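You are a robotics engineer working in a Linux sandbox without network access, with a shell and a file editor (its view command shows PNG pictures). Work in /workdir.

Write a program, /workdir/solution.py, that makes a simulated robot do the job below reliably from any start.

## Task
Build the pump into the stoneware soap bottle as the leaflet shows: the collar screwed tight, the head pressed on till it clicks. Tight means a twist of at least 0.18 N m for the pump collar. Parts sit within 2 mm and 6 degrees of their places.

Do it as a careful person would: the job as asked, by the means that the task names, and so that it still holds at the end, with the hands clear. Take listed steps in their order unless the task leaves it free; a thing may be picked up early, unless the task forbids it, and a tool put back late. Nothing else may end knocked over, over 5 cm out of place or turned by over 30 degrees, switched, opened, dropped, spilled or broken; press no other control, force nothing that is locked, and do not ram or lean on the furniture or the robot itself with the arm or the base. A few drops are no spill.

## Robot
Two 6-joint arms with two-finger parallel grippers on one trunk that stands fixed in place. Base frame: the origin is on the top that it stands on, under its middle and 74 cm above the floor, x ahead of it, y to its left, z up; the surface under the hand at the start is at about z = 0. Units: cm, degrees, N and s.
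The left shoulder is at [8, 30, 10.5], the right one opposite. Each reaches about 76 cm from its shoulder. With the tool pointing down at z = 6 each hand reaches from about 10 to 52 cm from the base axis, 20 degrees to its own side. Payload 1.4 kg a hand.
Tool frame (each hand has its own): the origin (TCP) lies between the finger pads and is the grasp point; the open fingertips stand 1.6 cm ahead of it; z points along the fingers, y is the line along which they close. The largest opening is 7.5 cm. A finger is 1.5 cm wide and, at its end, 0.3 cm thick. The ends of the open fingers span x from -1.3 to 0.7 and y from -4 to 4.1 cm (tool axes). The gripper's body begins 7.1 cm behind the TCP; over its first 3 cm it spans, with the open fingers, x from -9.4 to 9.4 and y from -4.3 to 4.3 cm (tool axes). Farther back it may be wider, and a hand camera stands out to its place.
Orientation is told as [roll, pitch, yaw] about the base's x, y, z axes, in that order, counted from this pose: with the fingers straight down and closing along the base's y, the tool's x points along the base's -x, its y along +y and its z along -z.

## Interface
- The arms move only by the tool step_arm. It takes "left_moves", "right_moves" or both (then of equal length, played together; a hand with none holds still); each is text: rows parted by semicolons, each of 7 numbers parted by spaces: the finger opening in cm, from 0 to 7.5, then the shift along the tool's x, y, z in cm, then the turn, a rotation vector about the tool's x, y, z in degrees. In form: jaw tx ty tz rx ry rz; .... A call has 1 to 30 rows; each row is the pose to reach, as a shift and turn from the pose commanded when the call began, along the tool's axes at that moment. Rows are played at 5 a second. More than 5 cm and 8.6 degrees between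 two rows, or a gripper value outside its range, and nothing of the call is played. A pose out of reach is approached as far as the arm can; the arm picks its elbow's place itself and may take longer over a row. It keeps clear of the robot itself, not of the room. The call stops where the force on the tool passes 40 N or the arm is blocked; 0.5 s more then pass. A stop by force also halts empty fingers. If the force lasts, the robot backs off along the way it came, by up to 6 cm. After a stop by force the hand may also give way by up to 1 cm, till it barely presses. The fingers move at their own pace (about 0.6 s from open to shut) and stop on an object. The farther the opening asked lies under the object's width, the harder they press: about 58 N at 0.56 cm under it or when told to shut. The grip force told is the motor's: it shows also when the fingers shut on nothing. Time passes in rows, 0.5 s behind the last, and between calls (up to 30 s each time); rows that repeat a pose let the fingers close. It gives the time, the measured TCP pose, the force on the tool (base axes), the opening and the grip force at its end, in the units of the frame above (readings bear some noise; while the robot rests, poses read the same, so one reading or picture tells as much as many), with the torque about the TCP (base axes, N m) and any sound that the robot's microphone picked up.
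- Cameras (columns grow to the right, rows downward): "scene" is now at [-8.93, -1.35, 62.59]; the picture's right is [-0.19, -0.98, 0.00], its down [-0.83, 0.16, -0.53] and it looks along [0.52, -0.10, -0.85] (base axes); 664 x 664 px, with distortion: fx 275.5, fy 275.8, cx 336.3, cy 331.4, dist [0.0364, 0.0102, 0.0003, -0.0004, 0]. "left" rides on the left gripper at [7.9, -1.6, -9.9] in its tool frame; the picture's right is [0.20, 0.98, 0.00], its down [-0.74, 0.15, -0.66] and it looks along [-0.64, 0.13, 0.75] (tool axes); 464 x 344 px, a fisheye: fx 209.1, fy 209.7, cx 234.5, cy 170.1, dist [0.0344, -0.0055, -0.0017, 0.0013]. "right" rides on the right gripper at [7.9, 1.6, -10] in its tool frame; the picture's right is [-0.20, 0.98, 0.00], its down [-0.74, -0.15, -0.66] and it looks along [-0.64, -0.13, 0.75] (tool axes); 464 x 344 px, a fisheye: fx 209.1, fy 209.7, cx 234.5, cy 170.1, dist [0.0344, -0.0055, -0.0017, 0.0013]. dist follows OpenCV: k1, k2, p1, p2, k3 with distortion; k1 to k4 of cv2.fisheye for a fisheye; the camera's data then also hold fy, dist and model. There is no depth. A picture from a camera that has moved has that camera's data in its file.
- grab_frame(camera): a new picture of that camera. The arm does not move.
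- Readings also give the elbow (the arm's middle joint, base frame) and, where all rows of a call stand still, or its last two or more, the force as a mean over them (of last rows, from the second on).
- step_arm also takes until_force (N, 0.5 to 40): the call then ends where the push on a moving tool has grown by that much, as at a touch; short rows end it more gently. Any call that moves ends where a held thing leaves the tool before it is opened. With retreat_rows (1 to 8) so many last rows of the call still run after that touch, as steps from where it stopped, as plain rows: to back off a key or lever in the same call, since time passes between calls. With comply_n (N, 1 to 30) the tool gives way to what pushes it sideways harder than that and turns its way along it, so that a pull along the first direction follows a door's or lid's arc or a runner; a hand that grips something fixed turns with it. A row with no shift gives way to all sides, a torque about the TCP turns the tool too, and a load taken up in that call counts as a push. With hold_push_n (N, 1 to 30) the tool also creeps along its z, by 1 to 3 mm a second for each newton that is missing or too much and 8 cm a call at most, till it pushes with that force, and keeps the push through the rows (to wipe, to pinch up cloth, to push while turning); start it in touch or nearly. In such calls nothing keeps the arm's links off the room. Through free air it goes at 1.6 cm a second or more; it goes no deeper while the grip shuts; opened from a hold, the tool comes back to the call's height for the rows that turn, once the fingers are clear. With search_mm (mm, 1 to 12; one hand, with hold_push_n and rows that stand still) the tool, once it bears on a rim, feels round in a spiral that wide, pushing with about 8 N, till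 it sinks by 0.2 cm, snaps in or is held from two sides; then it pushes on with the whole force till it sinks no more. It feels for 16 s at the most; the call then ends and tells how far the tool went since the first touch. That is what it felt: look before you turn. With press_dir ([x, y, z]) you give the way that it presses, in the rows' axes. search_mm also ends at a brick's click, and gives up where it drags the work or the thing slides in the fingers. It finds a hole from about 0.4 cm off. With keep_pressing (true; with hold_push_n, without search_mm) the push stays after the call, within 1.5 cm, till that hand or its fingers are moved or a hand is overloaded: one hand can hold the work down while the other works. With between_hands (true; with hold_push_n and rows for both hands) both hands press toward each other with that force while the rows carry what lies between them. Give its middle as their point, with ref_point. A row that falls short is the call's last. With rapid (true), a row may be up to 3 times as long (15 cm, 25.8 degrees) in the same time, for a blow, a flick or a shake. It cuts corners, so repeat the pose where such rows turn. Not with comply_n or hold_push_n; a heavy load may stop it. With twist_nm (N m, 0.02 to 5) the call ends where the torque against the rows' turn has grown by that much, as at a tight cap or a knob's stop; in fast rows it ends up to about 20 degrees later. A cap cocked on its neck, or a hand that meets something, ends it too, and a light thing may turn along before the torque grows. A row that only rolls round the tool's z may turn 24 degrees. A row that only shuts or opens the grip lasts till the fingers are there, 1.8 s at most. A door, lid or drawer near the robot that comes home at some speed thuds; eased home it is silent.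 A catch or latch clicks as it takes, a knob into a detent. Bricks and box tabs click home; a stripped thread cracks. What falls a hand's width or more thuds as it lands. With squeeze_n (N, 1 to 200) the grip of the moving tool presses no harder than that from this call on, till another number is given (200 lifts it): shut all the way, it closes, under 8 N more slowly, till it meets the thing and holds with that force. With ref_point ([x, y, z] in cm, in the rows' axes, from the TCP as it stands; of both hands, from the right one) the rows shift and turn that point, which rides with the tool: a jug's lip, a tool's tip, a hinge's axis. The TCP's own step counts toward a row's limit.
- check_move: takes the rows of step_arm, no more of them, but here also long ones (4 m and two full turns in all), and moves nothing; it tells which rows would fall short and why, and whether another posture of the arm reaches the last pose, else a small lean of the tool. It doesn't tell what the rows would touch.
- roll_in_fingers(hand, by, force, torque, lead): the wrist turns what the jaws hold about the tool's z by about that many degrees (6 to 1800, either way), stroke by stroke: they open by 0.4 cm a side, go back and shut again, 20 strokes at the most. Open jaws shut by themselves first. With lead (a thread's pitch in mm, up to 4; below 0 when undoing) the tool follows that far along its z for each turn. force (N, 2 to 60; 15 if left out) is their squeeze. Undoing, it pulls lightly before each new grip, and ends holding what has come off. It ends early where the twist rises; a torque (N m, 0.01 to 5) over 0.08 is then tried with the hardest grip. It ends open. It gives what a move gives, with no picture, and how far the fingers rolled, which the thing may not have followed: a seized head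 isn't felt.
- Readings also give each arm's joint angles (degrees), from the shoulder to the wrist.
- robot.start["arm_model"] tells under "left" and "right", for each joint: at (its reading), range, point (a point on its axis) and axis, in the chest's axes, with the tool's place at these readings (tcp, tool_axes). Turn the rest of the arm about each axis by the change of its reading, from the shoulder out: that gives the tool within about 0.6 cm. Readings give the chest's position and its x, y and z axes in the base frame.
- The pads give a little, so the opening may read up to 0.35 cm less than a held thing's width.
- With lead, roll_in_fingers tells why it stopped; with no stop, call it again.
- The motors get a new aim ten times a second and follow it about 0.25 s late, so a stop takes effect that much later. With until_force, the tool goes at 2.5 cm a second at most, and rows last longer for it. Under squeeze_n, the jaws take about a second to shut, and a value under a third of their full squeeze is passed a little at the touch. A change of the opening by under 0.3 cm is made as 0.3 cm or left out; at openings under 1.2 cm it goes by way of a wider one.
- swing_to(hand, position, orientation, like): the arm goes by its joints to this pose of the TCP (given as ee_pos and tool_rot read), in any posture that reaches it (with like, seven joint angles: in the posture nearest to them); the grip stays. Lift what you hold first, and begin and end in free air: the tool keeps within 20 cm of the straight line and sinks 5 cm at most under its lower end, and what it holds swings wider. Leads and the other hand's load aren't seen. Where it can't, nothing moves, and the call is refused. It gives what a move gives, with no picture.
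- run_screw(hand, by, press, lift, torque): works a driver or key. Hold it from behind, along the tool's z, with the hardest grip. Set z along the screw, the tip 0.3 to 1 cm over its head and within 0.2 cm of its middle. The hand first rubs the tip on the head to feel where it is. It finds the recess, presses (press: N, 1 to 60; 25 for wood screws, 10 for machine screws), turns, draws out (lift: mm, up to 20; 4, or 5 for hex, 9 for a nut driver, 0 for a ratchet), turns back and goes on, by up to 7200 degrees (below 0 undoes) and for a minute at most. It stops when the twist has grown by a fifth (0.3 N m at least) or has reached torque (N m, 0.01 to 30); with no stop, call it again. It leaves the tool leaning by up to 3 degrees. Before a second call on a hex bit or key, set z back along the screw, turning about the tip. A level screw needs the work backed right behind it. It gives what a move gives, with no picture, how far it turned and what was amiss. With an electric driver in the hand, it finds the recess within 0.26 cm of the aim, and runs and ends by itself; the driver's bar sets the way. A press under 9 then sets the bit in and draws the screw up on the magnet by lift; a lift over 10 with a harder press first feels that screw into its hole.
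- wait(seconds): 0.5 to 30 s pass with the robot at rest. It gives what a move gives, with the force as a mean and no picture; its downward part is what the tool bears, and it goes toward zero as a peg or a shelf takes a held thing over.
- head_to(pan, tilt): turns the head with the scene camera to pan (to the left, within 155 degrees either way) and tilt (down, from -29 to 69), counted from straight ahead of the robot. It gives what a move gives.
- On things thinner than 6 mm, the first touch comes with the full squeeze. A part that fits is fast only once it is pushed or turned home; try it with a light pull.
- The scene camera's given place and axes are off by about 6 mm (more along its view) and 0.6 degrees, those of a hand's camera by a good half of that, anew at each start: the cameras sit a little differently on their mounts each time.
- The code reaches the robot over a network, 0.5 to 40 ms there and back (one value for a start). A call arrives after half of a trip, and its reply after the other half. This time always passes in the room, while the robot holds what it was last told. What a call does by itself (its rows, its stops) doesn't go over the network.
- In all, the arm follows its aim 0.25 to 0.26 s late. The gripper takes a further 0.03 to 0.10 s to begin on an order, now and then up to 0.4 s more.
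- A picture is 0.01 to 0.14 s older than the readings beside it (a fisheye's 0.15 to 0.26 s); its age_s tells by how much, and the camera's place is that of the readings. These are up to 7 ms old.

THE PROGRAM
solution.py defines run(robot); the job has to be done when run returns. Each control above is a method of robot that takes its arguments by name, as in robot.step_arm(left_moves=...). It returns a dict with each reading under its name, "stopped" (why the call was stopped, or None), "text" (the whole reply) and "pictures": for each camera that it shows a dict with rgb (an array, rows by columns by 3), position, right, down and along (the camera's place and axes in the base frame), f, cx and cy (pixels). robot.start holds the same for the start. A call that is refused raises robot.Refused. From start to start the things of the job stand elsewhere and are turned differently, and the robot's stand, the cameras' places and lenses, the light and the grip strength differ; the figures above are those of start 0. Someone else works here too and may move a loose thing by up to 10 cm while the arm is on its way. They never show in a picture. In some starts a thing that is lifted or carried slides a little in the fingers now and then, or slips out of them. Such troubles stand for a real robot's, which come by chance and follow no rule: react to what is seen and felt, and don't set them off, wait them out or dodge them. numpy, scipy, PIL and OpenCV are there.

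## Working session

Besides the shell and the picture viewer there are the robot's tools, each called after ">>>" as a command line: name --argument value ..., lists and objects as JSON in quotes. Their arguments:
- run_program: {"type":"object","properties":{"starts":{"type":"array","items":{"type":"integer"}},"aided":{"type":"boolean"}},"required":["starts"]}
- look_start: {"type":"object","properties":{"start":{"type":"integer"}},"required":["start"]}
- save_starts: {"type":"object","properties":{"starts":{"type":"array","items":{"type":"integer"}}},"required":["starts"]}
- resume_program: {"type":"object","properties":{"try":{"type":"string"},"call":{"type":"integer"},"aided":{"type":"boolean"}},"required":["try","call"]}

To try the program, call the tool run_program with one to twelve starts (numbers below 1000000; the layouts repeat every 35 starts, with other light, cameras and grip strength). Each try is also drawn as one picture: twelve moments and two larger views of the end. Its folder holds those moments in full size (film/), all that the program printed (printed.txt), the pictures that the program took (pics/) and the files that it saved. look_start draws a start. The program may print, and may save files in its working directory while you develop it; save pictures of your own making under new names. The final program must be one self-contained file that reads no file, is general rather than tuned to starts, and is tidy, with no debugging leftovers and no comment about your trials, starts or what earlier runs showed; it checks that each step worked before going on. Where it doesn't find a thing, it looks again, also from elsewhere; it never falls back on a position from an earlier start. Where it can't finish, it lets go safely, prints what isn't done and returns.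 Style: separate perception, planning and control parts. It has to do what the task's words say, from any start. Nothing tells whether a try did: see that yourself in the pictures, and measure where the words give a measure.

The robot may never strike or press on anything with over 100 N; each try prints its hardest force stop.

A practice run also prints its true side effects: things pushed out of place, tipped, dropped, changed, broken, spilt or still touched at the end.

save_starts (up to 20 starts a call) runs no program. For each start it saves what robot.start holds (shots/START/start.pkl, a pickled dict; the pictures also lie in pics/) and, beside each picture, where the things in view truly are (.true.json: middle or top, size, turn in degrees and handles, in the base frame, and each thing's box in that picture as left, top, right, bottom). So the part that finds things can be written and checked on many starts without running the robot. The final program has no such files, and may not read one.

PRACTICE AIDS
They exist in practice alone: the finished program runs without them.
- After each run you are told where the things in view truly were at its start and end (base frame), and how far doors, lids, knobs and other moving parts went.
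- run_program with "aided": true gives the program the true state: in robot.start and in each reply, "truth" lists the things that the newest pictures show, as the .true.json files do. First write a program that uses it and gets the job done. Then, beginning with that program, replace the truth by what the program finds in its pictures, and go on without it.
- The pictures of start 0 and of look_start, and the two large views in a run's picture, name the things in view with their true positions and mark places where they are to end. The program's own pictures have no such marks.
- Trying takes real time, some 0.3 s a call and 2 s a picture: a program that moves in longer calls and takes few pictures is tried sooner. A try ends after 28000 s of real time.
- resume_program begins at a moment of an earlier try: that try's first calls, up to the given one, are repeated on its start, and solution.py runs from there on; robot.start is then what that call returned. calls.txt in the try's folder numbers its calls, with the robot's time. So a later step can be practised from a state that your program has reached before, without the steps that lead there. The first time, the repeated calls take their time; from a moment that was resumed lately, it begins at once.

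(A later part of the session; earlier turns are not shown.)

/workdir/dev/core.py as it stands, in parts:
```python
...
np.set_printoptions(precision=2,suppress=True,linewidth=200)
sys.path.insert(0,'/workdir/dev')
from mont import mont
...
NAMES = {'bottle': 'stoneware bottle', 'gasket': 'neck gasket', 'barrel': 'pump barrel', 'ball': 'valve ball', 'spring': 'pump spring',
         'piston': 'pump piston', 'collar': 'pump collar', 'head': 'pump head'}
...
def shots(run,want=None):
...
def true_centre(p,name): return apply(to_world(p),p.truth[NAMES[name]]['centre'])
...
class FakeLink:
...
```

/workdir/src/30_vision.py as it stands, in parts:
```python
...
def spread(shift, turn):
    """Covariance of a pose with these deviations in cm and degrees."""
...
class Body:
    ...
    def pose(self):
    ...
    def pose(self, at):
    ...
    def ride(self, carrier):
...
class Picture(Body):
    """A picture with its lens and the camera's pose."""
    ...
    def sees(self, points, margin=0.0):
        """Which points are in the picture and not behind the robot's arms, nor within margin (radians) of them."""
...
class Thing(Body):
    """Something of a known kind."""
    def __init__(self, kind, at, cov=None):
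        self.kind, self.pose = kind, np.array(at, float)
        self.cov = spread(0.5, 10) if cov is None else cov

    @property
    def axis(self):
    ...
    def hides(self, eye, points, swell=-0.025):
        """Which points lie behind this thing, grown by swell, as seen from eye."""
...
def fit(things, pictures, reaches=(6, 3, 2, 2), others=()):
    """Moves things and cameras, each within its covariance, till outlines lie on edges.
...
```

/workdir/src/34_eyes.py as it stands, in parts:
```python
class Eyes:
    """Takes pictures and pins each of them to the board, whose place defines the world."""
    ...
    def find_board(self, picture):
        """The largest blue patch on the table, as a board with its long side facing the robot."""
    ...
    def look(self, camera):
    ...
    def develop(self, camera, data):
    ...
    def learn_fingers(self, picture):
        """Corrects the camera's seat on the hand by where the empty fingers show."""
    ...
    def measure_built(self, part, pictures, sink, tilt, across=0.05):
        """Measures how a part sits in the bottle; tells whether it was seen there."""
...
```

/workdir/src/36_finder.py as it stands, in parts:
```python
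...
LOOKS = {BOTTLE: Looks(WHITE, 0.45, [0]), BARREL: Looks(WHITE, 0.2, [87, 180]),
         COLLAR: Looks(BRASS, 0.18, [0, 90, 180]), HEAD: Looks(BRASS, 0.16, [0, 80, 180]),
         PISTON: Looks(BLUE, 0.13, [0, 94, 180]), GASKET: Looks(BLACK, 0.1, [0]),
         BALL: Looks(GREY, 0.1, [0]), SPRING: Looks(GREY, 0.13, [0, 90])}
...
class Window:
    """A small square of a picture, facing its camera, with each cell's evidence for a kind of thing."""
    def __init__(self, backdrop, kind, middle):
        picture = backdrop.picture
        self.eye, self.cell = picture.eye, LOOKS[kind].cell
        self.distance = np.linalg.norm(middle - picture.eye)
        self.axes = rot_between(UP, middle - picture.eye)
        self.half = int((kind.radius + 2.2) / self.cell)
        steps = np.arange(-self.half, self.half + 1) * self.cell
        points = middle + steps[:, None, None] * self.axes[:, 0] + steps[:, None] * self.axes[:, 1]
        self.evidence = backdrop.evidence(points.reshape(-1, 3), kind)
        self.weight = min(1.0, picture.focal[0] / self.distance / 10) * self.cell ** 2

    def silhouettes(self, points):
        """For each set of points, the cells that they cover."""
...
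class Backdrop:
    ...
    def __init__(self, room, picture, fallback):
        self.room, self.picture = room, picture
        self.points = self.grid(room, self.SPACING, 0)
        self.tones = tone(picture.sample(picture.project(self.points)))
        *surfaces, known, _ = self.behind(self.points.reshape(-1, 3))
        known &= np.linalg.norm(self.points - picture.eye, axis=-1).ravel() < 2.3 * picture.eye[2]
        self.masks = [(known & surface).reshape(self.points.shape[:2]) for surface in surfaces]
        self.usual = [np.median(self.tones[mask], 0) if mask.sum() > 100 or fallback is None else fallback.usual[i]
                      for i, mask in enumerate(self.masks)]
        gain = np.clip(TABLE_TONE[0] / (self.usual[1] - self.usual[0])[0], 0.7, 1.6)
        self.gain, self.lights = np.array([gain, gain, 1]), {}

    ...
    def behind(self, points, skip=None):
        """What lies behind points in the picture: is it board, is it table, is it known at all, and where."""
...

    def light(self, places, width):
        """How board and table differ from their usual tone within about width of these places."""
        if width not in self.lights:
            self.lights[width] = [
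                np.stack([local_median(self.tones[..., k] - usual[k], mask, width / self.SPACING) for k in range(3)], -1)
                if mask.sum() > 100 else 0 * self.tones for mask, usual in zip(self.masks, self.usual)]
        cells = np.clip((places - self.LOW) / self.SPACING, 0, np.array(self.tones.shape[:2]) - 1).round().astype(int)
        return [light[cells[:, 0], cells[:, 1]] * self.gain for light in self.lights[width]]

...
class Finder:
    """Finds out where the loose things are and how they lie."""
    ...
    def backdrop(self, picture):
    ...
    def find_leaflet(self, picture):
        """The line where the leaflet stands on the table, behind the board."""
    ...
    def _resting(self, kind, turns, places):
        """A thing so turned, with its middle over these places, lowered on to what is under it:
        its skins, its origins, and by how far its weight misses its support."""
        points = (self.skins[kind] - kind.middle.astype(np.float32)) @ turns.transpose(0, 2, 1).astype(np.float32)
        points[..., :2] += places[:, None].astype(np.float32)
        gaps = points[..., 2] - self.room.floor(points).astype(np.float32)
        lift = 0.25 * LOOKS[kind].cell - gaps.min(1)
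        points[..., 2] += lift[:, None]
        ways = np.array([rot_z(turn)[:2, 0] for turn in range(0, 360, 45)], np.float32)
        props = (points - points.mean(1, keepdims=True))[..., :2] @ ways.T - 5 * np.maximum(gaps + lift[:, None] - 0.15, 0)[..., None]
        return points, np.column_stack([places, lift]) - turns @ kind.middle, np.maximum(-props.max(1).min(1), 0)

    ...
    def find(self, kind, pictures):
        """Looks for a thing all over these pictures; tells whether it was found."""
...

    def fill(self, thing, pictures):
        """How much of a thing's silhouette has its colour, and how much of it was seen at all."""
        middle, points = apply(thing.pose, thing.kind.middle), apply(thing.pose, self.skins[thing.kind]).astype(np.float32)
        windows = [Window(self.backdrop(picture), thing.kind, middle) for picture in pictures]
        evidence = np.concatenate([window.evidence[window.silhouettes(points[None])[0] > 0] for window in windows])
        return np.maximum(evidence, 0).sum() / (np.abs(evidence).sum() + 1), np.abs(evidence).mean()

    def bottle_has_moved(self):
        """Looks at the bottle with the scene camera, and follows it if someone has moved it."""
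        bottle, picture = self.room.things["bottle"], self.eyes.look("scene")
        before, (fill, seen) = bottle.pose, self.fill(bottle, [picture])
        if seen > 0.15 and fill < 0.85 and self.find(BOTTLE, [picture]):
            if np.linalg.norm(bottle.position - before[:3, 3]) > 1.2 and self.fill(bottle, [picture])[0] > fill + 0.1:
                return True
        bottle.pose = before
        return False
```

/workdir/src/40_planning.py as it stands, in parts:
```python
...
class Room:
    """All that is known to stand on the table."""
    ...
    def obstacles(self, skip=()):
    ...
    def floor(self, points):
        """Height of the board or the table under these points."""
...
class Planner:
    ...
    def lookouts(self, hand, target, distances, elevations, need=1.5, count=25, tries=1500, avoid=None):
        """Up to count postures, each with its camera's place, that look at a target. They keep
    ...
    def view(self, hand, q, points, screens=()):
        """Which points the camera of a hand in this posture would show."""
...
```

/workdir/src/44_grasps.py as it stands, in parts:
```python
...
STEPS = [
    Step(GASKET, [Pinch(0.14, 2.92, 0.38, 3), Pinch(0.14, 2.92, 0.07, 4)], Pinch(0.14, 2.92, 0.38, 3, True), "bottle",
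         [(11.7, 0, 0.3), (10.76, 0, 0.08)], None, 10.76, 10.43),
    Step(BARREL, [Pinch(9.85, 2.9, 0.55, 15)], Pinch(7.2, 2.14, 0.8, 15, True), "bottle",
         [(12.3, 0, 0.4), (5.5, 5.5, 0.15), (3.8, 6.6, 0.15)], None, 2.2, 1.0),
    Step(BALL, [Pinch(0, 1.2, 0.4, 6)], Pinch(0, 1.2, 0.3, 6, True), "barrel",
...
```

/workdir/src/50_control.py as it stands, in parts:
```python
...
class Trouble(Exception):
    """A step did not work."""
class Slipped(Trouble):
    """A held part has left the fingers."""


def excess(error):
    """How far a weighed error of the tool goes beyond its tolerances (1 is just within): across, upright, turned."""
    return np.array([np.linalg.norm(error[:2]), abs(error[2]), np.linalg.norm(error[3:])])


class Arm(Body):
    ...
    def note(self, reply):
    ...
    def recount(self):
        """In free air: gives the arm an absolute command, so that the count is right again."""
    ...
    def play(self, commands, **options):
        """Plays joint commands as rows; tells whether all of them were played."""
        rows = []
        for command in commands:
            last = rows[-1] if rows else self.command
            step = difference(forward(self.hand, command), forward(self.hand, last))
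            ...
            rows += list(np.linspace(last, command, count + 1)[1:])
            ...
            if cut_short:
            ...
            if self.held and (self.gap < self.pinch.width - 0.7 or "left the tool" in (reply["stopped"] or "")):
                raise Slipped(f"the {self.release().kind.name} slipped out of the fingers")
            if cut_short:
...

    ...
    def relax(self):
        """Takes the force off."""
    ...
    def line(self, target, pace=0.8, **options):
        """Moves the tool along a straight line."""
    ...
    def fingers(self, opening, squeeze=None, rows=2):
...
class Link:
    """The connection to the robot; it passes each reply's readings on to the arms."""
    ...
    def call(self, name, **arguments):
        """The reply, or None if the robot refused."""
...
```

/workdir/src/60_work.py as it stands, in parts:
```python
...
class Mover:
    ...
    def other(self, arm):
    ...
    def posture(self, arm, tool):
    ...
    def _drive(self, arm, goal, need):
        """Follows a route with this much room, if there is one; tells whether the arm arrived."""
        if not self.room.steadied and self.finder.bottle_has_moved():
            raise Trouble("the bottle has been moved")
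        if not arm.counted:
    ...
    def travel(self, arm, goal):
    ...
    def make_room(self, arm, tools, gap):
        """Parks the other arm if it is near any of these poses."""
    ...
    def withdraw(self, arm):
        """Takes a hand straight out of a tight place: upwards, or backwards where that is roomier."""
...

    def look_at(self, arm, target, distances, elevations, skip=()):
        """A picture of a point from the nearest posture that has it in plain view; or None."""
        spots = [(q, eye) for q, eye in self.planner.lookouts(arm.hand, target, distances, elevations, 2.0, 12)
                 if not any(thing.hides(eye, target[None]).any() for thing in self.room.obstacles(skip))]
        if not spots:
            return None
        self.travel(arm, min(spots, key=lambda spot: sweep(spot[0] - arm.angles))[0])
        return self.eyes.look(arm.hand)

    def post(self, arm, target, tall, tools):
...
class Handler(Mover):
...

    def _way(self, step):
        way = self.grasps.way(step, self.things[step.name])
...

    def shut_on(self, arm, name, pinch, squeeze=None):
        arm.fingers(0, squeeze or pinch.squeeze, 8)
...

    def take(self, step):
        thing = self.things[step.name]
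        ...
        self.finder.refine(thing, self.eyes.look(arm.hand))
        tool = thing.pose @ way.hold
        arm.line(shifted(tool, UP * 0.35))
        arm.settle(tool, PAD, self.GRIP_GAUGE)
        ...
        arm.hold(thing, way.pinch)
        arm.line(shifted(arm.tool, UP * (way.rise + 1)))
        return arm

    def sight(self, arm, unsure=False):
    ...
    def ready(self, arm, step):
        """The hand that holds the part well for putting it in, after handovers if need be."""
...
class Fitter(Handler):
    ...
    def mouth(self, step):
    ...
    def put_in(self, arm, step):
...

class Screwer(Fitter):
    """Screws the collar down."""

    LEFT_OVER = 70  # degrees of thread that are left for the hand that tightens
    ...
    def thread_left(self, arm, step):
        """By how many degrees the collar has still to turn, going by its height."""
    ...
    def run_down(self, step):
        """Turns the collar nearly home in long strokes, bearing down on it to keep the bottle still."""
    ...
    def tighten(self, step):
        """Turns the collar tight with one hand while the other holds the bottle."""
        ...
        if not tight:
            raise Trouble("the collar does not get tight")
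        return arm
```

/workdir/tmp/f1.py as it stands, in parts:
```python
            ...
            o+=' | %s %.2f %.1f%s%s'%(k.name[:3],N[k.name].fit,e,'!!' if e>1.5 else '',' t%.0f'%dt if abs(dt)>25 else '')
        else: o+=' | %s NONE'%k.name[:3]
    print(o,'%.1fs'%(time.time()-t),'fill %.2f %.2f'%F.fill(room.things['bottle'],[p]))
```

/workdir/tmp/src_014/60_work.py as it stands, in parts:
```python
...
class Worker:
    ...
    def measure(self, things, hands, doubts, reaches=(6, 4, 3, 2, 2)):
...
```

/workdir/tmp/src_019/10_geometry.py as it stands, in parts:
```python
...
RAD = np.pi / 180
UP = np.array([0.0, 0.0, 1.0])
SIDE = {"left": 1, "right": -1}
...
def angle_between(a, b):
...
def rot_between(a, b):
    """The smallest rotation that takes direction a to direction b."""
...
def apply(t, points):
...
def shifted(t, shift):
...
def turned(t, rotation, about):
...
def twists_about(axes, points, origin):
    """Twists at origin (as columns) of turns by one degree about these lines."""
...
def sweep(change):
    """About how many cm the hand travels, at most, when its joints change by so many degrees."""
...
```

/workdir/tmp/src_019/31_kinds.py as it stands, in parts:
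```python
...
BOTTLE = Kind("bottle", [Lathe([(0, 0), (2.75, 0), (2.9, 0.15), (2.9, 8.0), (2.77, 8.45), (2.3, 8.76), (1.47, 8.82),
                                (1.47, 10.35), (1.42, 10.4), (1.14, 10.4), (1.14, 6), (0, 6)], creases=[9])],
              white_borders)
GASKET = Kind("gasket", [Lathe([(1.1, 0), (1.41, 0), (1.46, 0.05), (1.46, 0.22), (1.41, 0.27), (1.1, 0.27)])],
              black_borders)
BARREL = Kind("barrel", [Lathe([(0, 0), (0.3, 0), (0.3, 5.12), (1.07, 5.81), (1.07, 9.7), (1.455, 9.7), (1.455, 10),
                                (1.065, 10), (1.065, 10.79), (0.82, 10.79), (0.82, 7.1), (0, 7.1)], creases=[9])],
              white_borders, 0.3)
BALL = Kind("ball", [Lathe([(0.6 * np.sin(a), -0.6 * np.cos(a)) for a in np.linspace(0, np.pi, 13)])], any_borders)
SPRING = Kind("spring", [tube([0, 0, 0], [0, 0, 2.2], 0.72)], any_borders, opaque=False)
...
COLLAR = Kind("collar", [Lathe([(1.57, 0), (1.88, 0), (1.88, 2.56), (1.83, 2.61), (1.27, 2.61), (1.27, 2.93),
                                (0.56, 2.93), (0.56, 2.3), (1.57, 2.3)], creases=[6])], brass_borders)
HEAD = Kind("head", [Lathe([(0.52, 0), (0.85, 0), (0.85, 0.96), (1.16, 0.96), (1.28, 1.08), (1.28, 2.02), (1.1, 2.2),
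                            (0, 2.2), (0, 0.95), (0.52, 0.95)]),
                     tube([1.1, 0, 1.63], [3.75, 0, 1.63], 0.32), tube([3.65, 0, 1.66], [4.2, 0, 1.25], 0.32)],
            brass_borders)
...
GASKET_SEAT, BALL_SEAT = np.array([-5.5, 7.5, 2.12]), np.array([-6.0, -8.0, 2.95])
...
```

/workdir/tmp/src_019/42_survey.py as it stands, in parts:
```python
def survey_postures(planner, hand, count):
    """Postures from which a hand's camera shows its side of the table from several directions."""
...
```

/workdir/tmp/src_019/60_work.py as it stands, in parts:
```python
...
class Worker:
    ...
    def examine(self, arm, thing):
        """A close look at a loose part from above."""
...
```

View /workdir/tmp/o.png

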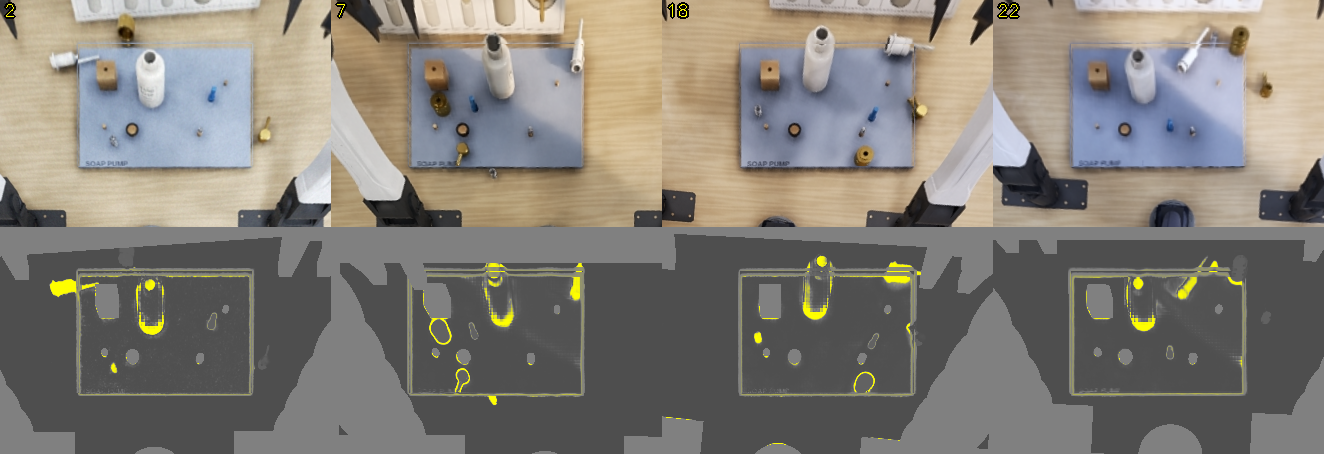

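```bash
cd /workdir && python3 - <<'E'
def sub(f,a,b,n=1):
    s=open(f).read(); assert s.count(a)>=1,(f,a); open(f,'w').write(s.replace(a,b) if n==0 else s.replace(a,b,n))
f='/workdir/src/36_finder.py'
sub(f,'''        *surfaces, known, _ = self.behind(self.points.reshape(-1, 3))
        known &= np.linalg.norm(self.points - picture.eye, axis=-1).ravel() < 2.3 * picture.eye[2]
        self.masks = [(known & surface).reshape(self.points.shape[:2]) for surface in surfaces]
        self.usual = [np.median(self.tones[mask], 0) if mask.sum() > 100 or fallback is None else fallback.usual[i]
                      for i, mask in enumerate(self.masks)]
''','''        self.usual = [np.median(self.tones[mask], 0) if mask.sum() > 100 or fallback is None else fallback.usual[i]
                      for i, mask in enumerate(self._bare())]
''')
sub(f,'''    def light(self, places, width):''','''    def _bare(self):
        """The cells of the grid that show the board, and those that show the table."""
        *surfaces, known, _ = self.behind(self.points.reshape(-1, 3))
        known &= np.linalg.norm(self.points - self.picture.eye, axis=-1).ravel() < 2.3 * self.picture.eye[2]
        return [(known & surface).reshape(self.points.shape[:2]) for surface in surfaces]

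    def light(self, places, width):''')
sub(f,'zip(self.masks, self.usual)','zip(self._bare(), self.usual)')
sub(f,'self.half = int((kind.radius + 2.2) / self.cell)','self.half = int((1.3 * kind.radius + 1.7) / self.cell)')
sub(f,'''        points = (self.skins[kind] - kind.middle.astype(np.float32)) @ turns''','''        centre = self.skins[kind].mean(0)
        points = (self.skins[kind] - centre) @ turns''')
sub(f,'- turns @ kind.middle, np','- turns @ centre, np')
sub(f,'with its middle over these places','with its centre over these places')
s=open(f).read()
a=s.index('    def fill(self');b=s.index('    def bottle_has_moved')
s=s[:a]+'''    def _skin(self, thing):
        return apply(thing.pose, self.skins[thing.kind]).astype(np.float32)

    def fill(self, thing, pictures):
        """How much of a thing's silhouette has its colour, and how much of it was seen at all."""
        points = self._skin(thing)
        windows = [Window(self.backdrop(picture), thing.kind, points.mean(0)) for picture in pictures]
        evidence = np.concatenate([window.evidence[window.silhouettes(points[None])[0] > 0] for window in windows])
        return np.maximum(evidence, 0).sum() / (np.abs(evidence).sum() + 1), np.abs(evidence).mean()

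    def is_there(self, thing, picture):
        fill, seen = self.fill(thing, [picture])
        note("fill", thing.kind.name, fill, seen)
        return fill > 0.4 or seen < 0.25

    def _hover(self, kind, at):
        """How far a thing would be over the board or the table."""
        shell = apply(at, kind.shell)
        return (shell[:, 2] - self.room.floor(shell)).min()

    def is_perched(self, thing):
        return self._hover(thing.kind, thing.pose) > 0.6

    def _ground(self, thing):
        """Has a thing rest on what is under it, squarely if it nearly stands; sets its covariance for a fit."""
        middle = apply(thing.pose, thing.kind.middle)
        square = turned(thing.pose, rot_between(thing.axis, UP * np.sign(thing.axis[2])), middle)
        square = shifted(square, -UP * self._hover(thing.kind, square))
        foot = apply(square, thing.kind.shell)
        foot = foot[foot[:, 2] < foot[:, 2].min() + 0.05]
        if abs(thing.axis[2]) > np.cos(7 * RAD) and np.mean(foot[:, 2] - self.room.floor(foot) < 0.06) > 0.6:
            thing.pose, thing.cov = square, spread([0.15, 0.15, 0.03], [0.7, 0.7, 5])
        else:
            thing.pose = shifted(thing.pose, -UP * self._hover(thing.kind, thing.pose))
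            lever = np.hstack([np.eye(6, 3), twists_about(np.eye(3), middle[None], thing.position)])
            thing.cov = lever @ spread([0.15, 0.15, 0.08], min(6, 14 / thing.kind.radius)) @ lever.T

    def _rivals(self, kind, matches):
        """The good matches that are truly different ways to lie."""
        rivals = []
        for match in matches:
            alike = [np.abs(match.pose[:3, 2] @ other.pose[:3, 2]) if kind in (SPRING, GASKET) else
                     min((match.pose * other.pose)[:3, :3].sum(0)[[0, 2] if kind is HEAD else [2]]) for other in rivals]
            if match.score >= 0.88 * matches[0].score and max(alike, default=0) < 0.9 and not (kind is BALL and rivals):
                rivals.append(match)
        return rivals

    def confirm(self, thing, pictures):
        """Finds out from close pictures how exactly a thing lies. Tells whether that is beyond
        doubt; None if the thing is not there."""
        if self.is_perched(thing):
            thing.cov = spread([0.15, 0.15, 0.04], 1.5)
            return thing.carrier is not None or self.refine(thing, pictures[-1]) or None
        matches = self.matches(thing.kind, self._skin(thing).mean(0), pictures)
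        if matches[0].fit < 0.3:
            return None
        tried = []
        for match in self._rivals(thing.kind, matches):
            trial, views = Thing(thing.kind, match.pose), [copy.copy(picture) for picture in pictures]
            for reaches in ((5, 3, 2), (3, 2))[:2 * (thing.kind is not BALL)]:
                self._ground(trial)
                fit([trial], views, reaches, self.room.obstacles([thing]))
            tried.append((3 * match.score / matches[0].score + trial.support, trial))
            note("rival", thing.kind.name, match, trial)
        tried.sort(key=lambda pair: -pair[0])
        thing.pose = tried[0][1].pose
        self._ground(thing)
        standing = abs(thing.axis[2]) > 0.999
        if thing.kind is not BALL:
            self.eyes.measure([thing], pictures, (3, 2, 2))
        clear = len(tried) == 1 or tried[0][0] > tried[1][0] + 0.2 / len(pictures)
        return clear and (standing or len(pictures) > 1)

    def refine(self, thing, picture):
        """A last look at a thing whose pose is known well; tells whether it is still there."""
        if thing.kind is not BALL:
            thing.cov = thing.cov + spread(0.04, 0.3)
            self.eyes.measure([thing], [picture], (4, 3, 2))
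        return self.is_there(thing, picture)

'''+s[b:]
open(f,'w').write(s)
sub('/workdir/src/30_vision.py','''        self.cov = spread(0.5, 10) if cov is None else cov
''','''        self.cov = spread(0.5, 10) if cov is None else cov
        self.points = self.support = 0
''')
f='/workdir/src/60_work.py'
sub(f,'''    def look_at(self, arm, target, distances, elevations, skip=()):
        """A picture of a point from the nearest posture that has it in plain view; or None."""
        spots = [(q, eye) for q, eye in self.planner.lookouts(arm.hand, target, distances, elevations, 2.0, 12)
                 if not any(thing.hides(eye, target[None]).any() for thing in self.room.obstacles(skip))]
        if not spots:
            return None
        self.travel(arm, min(spots, key=lambda spot: sweep(spot[0] - arm.angles))[0])
        return self.eyes.look(arm.hand)
''','''    def look_at(self, arm, points, distances, elevations, skip=(), earlier=()):
        """A picture that has some points in plain view, from another side than the earlier ones; or None."""
        target, screens = points.mean(0), [self.other(arm).standing, *self.room.obstacles(skip)]

        def cost(spot):
            q, eye = spot
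            turn = min([60] + [angle_between(eye - target, picture.eye - target) for picture in earlier])
            return sweep(q - arm.angles) - 200 * self.planner.view(arm.hand, q, points, screens).mean() - 1.5 * turn

        spots = self.planner.lookouts(arm.hand, target, distances, elevations, 2.0, 16)
        if not spots:
            return None
        self.travel(arm, min(spots, key=cost)[0])
        return self.eyes.look(arm.hand)
''')
s=open(f).read()
a=s.index('    def take(self');b=s.index('        tool = thing.pose @ way.hold\n')
s=s[:a]+'''    def examine(self, thing):
        """Looks at a loose part from close by till it is clear how it lies."""
        points, pictures = apply(thing.pose, thing.kind.shell), []
        arm = self.arms["left" if points[:, 1].mean() > 0 else "right"]
        self.park(self.other(arm))
        near = 10.5 + thing.kind.radius * 0.7
        for _ in range(4):
            picture = (self.look_at(arm, points, (near, near + 4), (35, 75), [thing], pictures)
                       or self.look_at(arm, points, (near + 4, near + 14), (30, 90), [thing], pictures))
            if picture is None:
                return
            pictures.append(picture)
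            sure = self.finder.confirm(thing, pictures)
            if sure is None:
                raise Lost(f"the {thing.kind.name} is not where it was seen", pictures)
            if sure:
                return

    def take(self, step):
        thing = self.things[step.name]
        self.examine(thing)
        way = self.grasps.way(step, thing)
        if way is None:
            raise Lost(f"no hand can get at the {step.name}", [])
        note("way", step, way)
        arm = self.arms[way.hand]
        self.make_room(arm, [thing.pose @ way.hold], way.opening)
        arm.fingers(way.opening, 200)
        self.travel(arm, self.posture(arm, shifted(thing.pose @ way.hold, UP * way.rise)))
        picture = self.eyes.look(arm.hand)
        if not self.finder.refine(thing, picture):
            raise Lost(f"the {step.name} is not where it was seen", [picture])
'''+s[b:]
a=s.index('    def _way(self');b=s.index('    def shut_on(');s=s[:a]+s[b:]
s=s.replace('''        arm.line(shifted(arm.tool, UP * (way.rise + 1)))
        return arm''','''        arm.line(shifted(arm.tool, UP * (way.rise + 1)))
        self.withdraw(arm)
        return arm''')
open(f,'w').write(s)
sub('/workdir/src/50_control.py','''def excess(''','''class Lost(Trouble):
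    """A part is not where it was thought to be, as some pictures show."""

    def __init__(self, message, pictures):
        super().__init__(message)
        self.pictures = pictures


def excess(''')
E
cat > src/70_job.py <<'E'


# ======================================================================================
# THE JOB: the leaflet's steps in their order, each checked and tried again if it failed
# ======================================================================================


class Job:
    ATTEMPTS = 8
    HEAD_TURNS = [(0, 58), (15, 50), (-15, 50), (0, 66)]

    def __init__(self, robot):
        self.link = Link(robot)
        self.arms, self.eyes = self.link.arms, Eyes(self.link)
        self.room = self.finder = self.worker = None
        self.to_do = [step.name for step in STEPS]

    def _scene_pictures(self):
        """The first picture of the scene camera, then new ones with the head turned."""
        yield self.link.robot.start["pictures"]["scene"]
        for pan, tilt in self.HEAD_TURNS:
            self.link.call("head_to", pan=pan, tilt=tilt)
            yield self.link.call("grab_frame", camera="scene")["pictures"]["scene"]

    def get_bearings(self):
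        """Finds the board, the leaflet and the bottle."""
        for data in self._scene_pictures():
            picture = Picture(data)
            picture.screens = [arm.standing for arm in self.arms.values()]
            board = self.eyes.find_board(picture)
            if board:
                self.room = self.eyes.room = Room(board)
                self.finder, picture = Finder(self.eyes), self.eyes.develop("scene", data)
                self.finder.find_leaflet(picture)
                if self.finder.find(BOTTLE, [picture]):
                    self.worker = Screwer(self.link, self.eyes, self.finder)
                    return
        raise Trouble("the board with the bottle is not to be seen")

    def _insist(self, move, *arguments):
        """Tries a move again if the bottle was moved meanwhile; tells whether it was made."""
        for _ in range(2):
            try:
                move(*arguments)
                return True
            except Slipped:
                raise
            except Trouble as trouble:
                print(trouble)
        return False

    def park(self):
        for arm in self.arms.values():
            self._insist(self.worker.park, arm)

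    def survey(self, arm):
        """Pictures of a hand's side of the table from several directions."""
        pictures = [self.eyes.look(arm.hand) for q in survey_postures(self.worker.planner, arm.hand, 3)
                    if self._insist(self.worker.travel, arm, q)]
        self._insist(self.worker.park, arm)
        return pictures

    def take_stock(self, pictures):
        """Finds the parts in these pictures. The gasket and the ball are first taken to be on their pegs."""
        things = self.room.things
        for name in self.to_do:
            things.pop(name, None)
        for kind, seat in ((GASKET, GASKET_SEAT), (BALL, BALL_SEAT)):
            things[kind.name] = Thing(kind, pose(apply(self.room.board.pose, seat)))
        for kind in LOOKS:
            if kind.name not in things:
                self.finder.find(kind, pictures)

    def prepare(self):
        """Learns how the arms differ from their readings, and where the parts are."""
        for hand, arm in self.arms.items():
            self.eyes.learn_fingers(self.eyes.develop(hand, self.link.robot.start["pictures"][hand]))
            arm.recount()
        self.park()
        for hand, arm in self.arms.items():
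            self.eyes.learn_fingers(self.eyes.look(hand))
            arm.fingers(1.4)
            self.eyes.learn_fingers(self.eyes.look(hand))
        self.take_stock([self.eyes.look("scene")])
        pictures = [picture for arm in self.arms.values() for picture in self.survey(arm)]
        self.take_stock([self.eyes.look("scene"), *pictures])

    def search(self, step, pictures):
        """Looks for a part with the scene camera, then with each hand's."""
        self.park()
        pictures = [self.eyes.look("scene"), *pictures]
        for arm in (None, *self.arms.values()):
            pictures += self.survey(arm) if arm else []
            if self.finder.find(step.kind, pictures):
                return
        raise Lost(f"the {step.name} is not to be found", [])

    def holding(self):
        return next((arm for arm in self.arms.values() if arm.held), None)

    def check(self, step, arm):
        """Makes sure that a part which was let go over the bottle sits in its place."""
        part, bottle = self.room.things[step.name], self.room.things["bottle"]
        part.ride(bottle)
        seat = pose(UP * step.seat, rot_between(part.seat[:3, 2], UP) @ part.seat[:3, :3])
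        part.home, part.seat, part.play = seat, seat, spread([0.05, 0.05, 0.04], [0.3, 0.3, 0])
        self.room.built.append(step.name)
        try:
            if step.kind in (BALL, SPRING):
                self.worker.look_inside(arm, step)
            else:
                self.worker.look_at_seat(arm, step)
        except Trouble:
            self.room.built.remove(step.name)
            raise

    def recover(self, step, trouble):
        """Gets the hands clear after a trouble, and forgets what has turned out wrong."""
        for arm in sorted(self.arms.values(), key=lambda arm: arm is self.room.steadied):
            arm.relax()
            if arm.held is None and arm.jaw < 0.5:
                arm.fingers(arm.gap + 1.2, 200, 4)
            self.worker.withdraw(arm)
        self.room.steadied, part = None, self.room.things.get(step.name)
        if isinstance(trouble, Slipped) and np.linalg.norm((part.position - self.worker.mouth(step))[:2]) < 1.2:
            self.check(step, trouble.arm)
        elif isinstance(trouble, (Slipped, Lost)):
            self.room.things.pop(step.name, None)
        elif isinstance(trouble, BottleLost):
            self.park()
            self.finder.bottle_has_moved()

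    def build(self, step):
        trouble, disproofs = None, []
        for _ in range(self.ATTEMPTS):
            try:
                if trouble:
                    self.recover(step, trouble)
                if step.name not in self.room.things:
                    self.search(step, disproofs)
                if step.name not in self.room.built:
                    arm = self.worker.ready(self.holding() or self.worker.take(step), step)
                    self.worker.put_in(arm, step)
                    self.check(step, arm)
                if step.kind is COLLAR:
                    self.worker.screw(step)
                self.to_do.remove(step.name)
                return
            except Trouble as error:
                print(error)
                trouble = error
                disproofs = disproofs[-2:] + error.pictures if isinstance(error, Lost) else []
        raise Trouble(f"the {step.name} could not be fitted")

    def clear_away(self):
        """Puts down what is still held and takes the hands away."""
        try:
            self.free_hands()
            if self.holding():
                self._insist(self.worker.set_down, self.holding())
        except Slipped as trouble:
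            print(trouble)
        self.park()

    def run(self):
        try:
            self.get_bearings()
            self.prepare()
            for step in STEPS:
                self.build(step)
        except Trouble as trouble:
            print(trouble)
        if self.worker:
            self.clear_away()
        print("Not done: " + ", ".join(self.to_do) if self.to_do else "The pump is built.")


def run(robot):
    Job(robot).run()
E
python3 - <<'E'
def sub(f,a,b,n=1):
    s=open(f).read(); assert s.count(a)>=1,(f,a); open(f,'w').write(s.replace(a,b) if n==0 else s.replace(a,b,n))
f='/workdir/src/70_job.py'
sub(f,'''    def recover(self, step, trouble):
        """Gets the hands clear after a trouble, and forgets what has turned out wrong."""
        for arm''','''    def free_hands(self):
        for arm''')
sub(f,'''        self.room.steadied, part = None, self.room.things.get(step.name)
''','''        self.room.steadied = None

    def recover(self, step, trouble):
        """Gets the hands clear after a trouble, and forgets what has turned out wrong."""
        self.free_hands()
        part = self.room.things.get(step.name)
''')
f='/workdir/src/50_control.py'
sub(f,'''    """A held part has left the fingers."""
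''','''    """A held part has left an arm's fingers."""

    def __init__(self, message, arm):
        super().__init__(message)
        self.arm = arm


class BottleLost(Trouble):
    """The bottle is not where it was thought to be."""
''')
sub(f,'slipped out of the fingers")','slipped out of the fingers", self)')
f='/workdir/src/60_work.py'
sub(f,'''            self.finder.bottle_has_moved()
            raise Trouble("the bottle is not where it was")''','''            raise BottleLost("the bottle is not where it was")''')
sub(f,'''

class Screwer(Fitter):''','''
    def look_at_seat(self, arm, step):
        part = self.things[step.name]
        across, tilt = (0.15, 3) if step.kind is GASKET else (0.05, 2.5)
        for sink in (0.2, 0.8):
            pictures = self.pictures(arm)
            if self.eyes.measure_built(part, pictures, sink, tilt, across):
                break
            part.seat = part.home
        else:
            raise Lost(f"the {step.name} is not to be seen in its place", [])
        off, rise = np.linalg.norm(part.seat[:2, 3]), part.seat[2, 3] - step.seat
        note("seat", step, off, rise, angle_between(part.seat[:3, 2], UP))
        if off > 0.35 or rise > 0.2 or angle_between(part.seat[:3, 2], UP) > 6:
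            raise Trouble(f"the {step.name} does not sit in its place")
        if step.kind is BARREL:
            self.look_inside(arm, step)

    def look_inside(self, arm, step):
        self.look_at(arm, self.mouth(STEPS[2])[None], (8.5, 12), (81, 90), [self.things["barrel"]])
        note("inside", step)


class Screwer(Fitter):''')
sub(f,'''            raise Trouble("the collar does not get tight")
        return arm
''','''            raise Trouble("the collar does not get tight")
        return arm

    def screw(self, step):
        self.run_down(step)
        arm = self.tighten(step)
        if self.thread_left(arm, step) > 200:
            raise Trouble("the collar has stuck before it is home")
''')
E
cat > tmp/f3.py <<'E'
import sys; sys.path.insert(0,'/workdir/dev')
from core import *
import core
N={};RV=[]
def nt(w,*a):
    if w=='found':N[a[0]]=a[1]
    if w=='rival':RV.append('(%.2f t%.0f s%.2f)'%(a[1].score,angle_between(a[2].axis,UP),a[2].support))
core.note=nt
F=None
for r in sys.argv[1:]:
    A=shots(r,lambda i,s:i<45);P=[p for p in A if p.tag=='survey'];P=[p for h in SIDE for p in [p for p in P if p.camera==h][:3]];sc=[p for p in A if p.camera=='scene'][:2][-1]
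    L=FakeLink(A[0]);E=Eyes(L);room=E.room=Room(A[0].board);F=F or Finder(E);F.eyes=E;F.room=room;F.latest={}
    t=time.time();F.find_leaflet(sc);F.find(BOTTLE,[sc]);o=r[4:]
    room.things['ball']=Thing(BALL,pose(apply(room.board.pose,BALL_SEAT)));room.things['gasket']=Thing(GASKET,pose(apply(room.board.pose,GASKET_SEAT)))
    def rep(k,p):
        th=room.things[k.name];e=np.linalg.norm(apply(th.pose,k.middle)-true_centre(p,k.name))
        return '%.1f%s t%.0f/%.0f'%(e,'!!' if e>1.5 else '',angle_between(th.axis,UP),p.truth[NAMES[k.name]]['tilt'])
    for k in LOOKS:
        if k.name in room.things: continue
        o+=' | %s %.2f %s'%(k.name[:3],N[k.name].fit,rep(k,P[-1])) if F.find(k,[sc]+P) else ' | %s NONE'%k.name[:3]
    print(o,'%.1fs'%(time.time()-t))
    for k in list(LOOKS)[1:]:
        th=room.things.get(k.name)
        if not th: continue
        m=apply(th.pose,k.middle);C=sorted([p for p in A if p.camera!='scene' and p.sees(apply(th.pose,k.shell)).mean()>.9 and np.linalg.norm(p.eye-m)<20 and p.tag not in('gasket','barrel')],key=lambda p:np.linalg.norm(p.eye-m))[:2]
        o=''
        for n in range(1,len(C)+1):
            RV.clear();s=F.confirm(th,C[:n]);o+=' %.0fcm %s %s %s;'%(np.linalg.norm(C[n-1].eye-m),s,rep(k,C[0]),''.join(RV) if len(RV)>1 else 's%.2f'%th.support)
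            if s:break
        if o:print('     ',k.name,o,'fill %.2f %.2f'%F.fill(th,C[:1]))
E
python3 tmp/f3.py 012_start0 013_start2 013_start3 013_start15 013_start19 013_start21 013_start33
```

```text
start0 | bar 0.73 0.3 t85/84 | col 0.56 0.5 t97/22 | hea 0.79 0.1 t6/0 | pis 0.78 0.2 t0/0 | spr 0.82 0.3 t9/0 7.6s
      barrel  17cm False 0.2 t85/84 s0.82; fill 1.00 0.72
      collar  11cm False 0.4 t118/22 (11.33 t105 s0.32)(11.30 t130 s0.27)(11.21 t118 s0.38)(10.95 t103 s0.26); 12cm False 0.4 t108/22 (22.78 t109 s0.30)(22.69 t103 s0.26)(22.65 t83 s0.26); fill 0.89 0.86
      head  12cm True 0.1 t1/0 (5.60 t1 s0.76)(5.07 t84 s0.25); fill 0.95 0.90
      piston  10cm True 0.1 t0/0 s0.83; fill 0.98 0.94
      ball  8cm True 0.1 t0/0 s0.00; fill 0.66 0.46
      spring  14cm True 0.6 t0/0 (3.09 t0 s0.72)(2.81 t82 s0.66); fill 0.99 0.89
start2 | bar 0.74 0.4 t92/91 | col 0.72 0.1 t88/90 | hea 0.73 0.1 t5/0 | pis 0.74 0.1 t1/0 | spr 0.72 0.2 t9/0 7.1s
      collar  15cm False 0.2 t94/90 (7.11 t94 s0.81)(6.74 t87 s0.31); 17cm True 0.1 t90/90 (17.50 t90 s0.70)(16.17 t90 s0.54); fill 0.87 0.60
      head  13cm True 0.2 t0/0 (5.04 t0 s0.76)(4.48 t180 s0.32)(4.45 t4 s0.47); fill 0.94 0.82
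      piston  12cm True 0.2 t0/0 s0.91; fill 0.99 0.94
      gasket  14cm None 0.1 t1/0 s0.69; fill 0.40 0.30
      ball  18cm True 0.1 t0/0 s0.00; fill 0.71 0.56
      spring  11cm False 0.2 t21/0 s0.57; 12cm True 0.3 t17/0 (3.02 t15 s0.62)(2.80 t36 s0.51); fill 0.87 0.45
start3 | bar 0.71 0.3 t88/91 | col 0.69 0.6 t177/21 | hea 0.68 0.1 t178/180 | pis 0.77 0.1 t2/0 | spr 0.77 0.2 t8/0 6.5s
      barrel  17cm False 0.1 t93/91 s0.81; 18cm True 0.2 t91/91 s0.80; fill 0.98 0.91
      collar  13cm False 0.2 t21/21 (11.88 t99 s0.38)(11.79 t109 s0.26)(11.76 t21 s0.52); 15cm False 0.2 t156/21 (23.26 t156 s0.47)(22.63 t20 s0.53)(22.36 t180 s0.31)(22.07 t90 s0.25); fill 0.95 0.83
      head  14cm True 0.3 t180/180 s0.41; fill 0.97 0.89
      piston  12cm True 0.1 t0/0 s0.80; fill 0.99 0.83
      gasket  17cm True 0.2 t0/0 s0.75; fill 0.64 0.21
      spring  11cm False 2.1!! t115/0 (1.13 t21 s0.39)(1.10 t114 s0.55)(1.10 t94 s0.41); 11cm True 0.3 t13/0 (4.20 t13 s0.55)(3.91 t34 s0.46)(3.90 t95 s0.44); fill 0.98 0.36
start15 | bar 0.70 0.4 t88/84 | col 0.72 0.6 t176/21 | hea 0.71 0.3 t22/0 | pis 0.76 0.1 t1/0 | spr 0.71 0.2 t86/90 6.8s
      collar  12cm False 0.6 t164/21 (12.42 t164 s0.63)(12.24 t78 s0.33)(11.93 t77 s0.36); 14cm True 0.5 t151/21 (22.31 t153 s0.55)(21.37 t99 s0.29)(21.22 t86 s0.23); fill 0.97 0.86
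      head  12cm False 0.3 t14/0 (7.28 t16 s0.58)(7.08 t10 s0.60)(6.86 t48 s0.61)(6.43 t58 s0.46); 14cm True 0.2 t0/0 (13.24 t0 s0.74)(12.00 t64 s0.37); fill 0.99 0.94
      piston  10cm True 0.2 t0/0 (3.17 t0 s0.62)(2.82 t102 s0.31); fill 0.99 0.96
      gasket  14cm True 0.3 t1/0 s0.78; fill 0.78 0.21
      spring  10cm False 0.3 t104/90 s0.73; 13cm True 0.2 t78/90 s0.51; fill 0.86 0.79
start19 | bar 0.77 0.4 t86/84 | col 0.70 0.1 t3/0 | hea 0.72 0.2 t4/6 | pis 0.72 0.2 t2/0 | spr 0.73 0.2 t13/0 6.8s
      collar  11cm False 0.4 t180/0 (12.24 t0 s0.64)(12.16 t180 s0.71); 12cm True 0.1 t1/0 (22.48 t1 s0.61)(20.59 t180 s0.38); fill 0.99 0.87
      head  13cm False 0.2 t5/6 s0.71; 14cm True 0.1 t6/6 s0.71; fill 0.92 0.55
      piston  13cm True 0.2 t0/0 (1.87 t0 s0.47)(1.74 t169 s0.37); fill 0.98 0.98
      gasket  15cm True 0.1 t1/0 s0.70; fill 0.90 0.33
      ball  12cm True 0.1 t0/0 s0.00; fill 0.61 0.54
      spring  10cm True 0.2 t0/0 (3.00 t0 s0.51)(2.72 t93 s0.45); fill 0.99 0.90
start21 | bar 0.71 0.3 t88/84 | col 0.73 0.1 t0/0 | hea 0.70 0.4 t78/32 | pis 0.76 0.2 t1/0 | spr 0.75 0.3 t20/0 6.4s
      collar  13cm False 0.1 t0/0 (11.80 t0 s0.42)(11.76 t96 s0.25)(11.65 t91 s0.25); 17cm True 0.1 t0/0 (22.14 t0 s0.56)(20.59 t179 s0.30); fill 0.99 0.91
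      head  12cm False 0.1 t31/32 s0.65; 13cm True 0.5 t66/32 (12.95 t66 s0.40)(11.79 t155 s0.34); fill 0.92 0.86
      piston  11cm True 0.2 t0/0 s0.79; fill 0.97 0.94
      gasket  11cm True 0.1 t0/0 s0.66; fill 0.57 0.29
      ball  17cm True 0.1 t0/0 s0.00; fill 0.76 0.62
start33 | bar 0.73 0.2 t87/91 | col 0.70 0.2 t0/0 | hea 0.63 0.3 t73/68 | pis 0.75 0.2 t1/0 | spr 0.78 0.2 t5/0 6.8s
      collar  11cm False 0.6 t98/0 (10.57 t78 s0.24)(10.49 t96 s0.31)(10.46 t87 s0.26); 17cm True 0.4 t1/0 (24.07 t1 s0.57)(22.53 t174 s0.36)(22.53 t85 s0.19); fill 0.96 0.91
      head  11cm False 0.4 t69/68 (4.80 t68 s0.66)(4.62 t180 s0.21); 12cm True 0.3 t68/68 (11.09 t68 s0.68)(10.25 t180 s0.28); fill 0.97 0.89
      piston  11cm True 0.1 t1/0 (2.58 t1 s0.64)(2.29 t180 s0.34); fill 0.99 0.94
      gasket  14cm True 0.1 t0/0 s0.63; fill 0.96 0.33
      ball  16cm True 0.1 t0/0 s0.00; fill 0.65 0.44
      spring  12cm True 0.1 t0/0 (2.62 t0 s0.75)(2.45 t97 s0.35); fill 0.99 0.92
```

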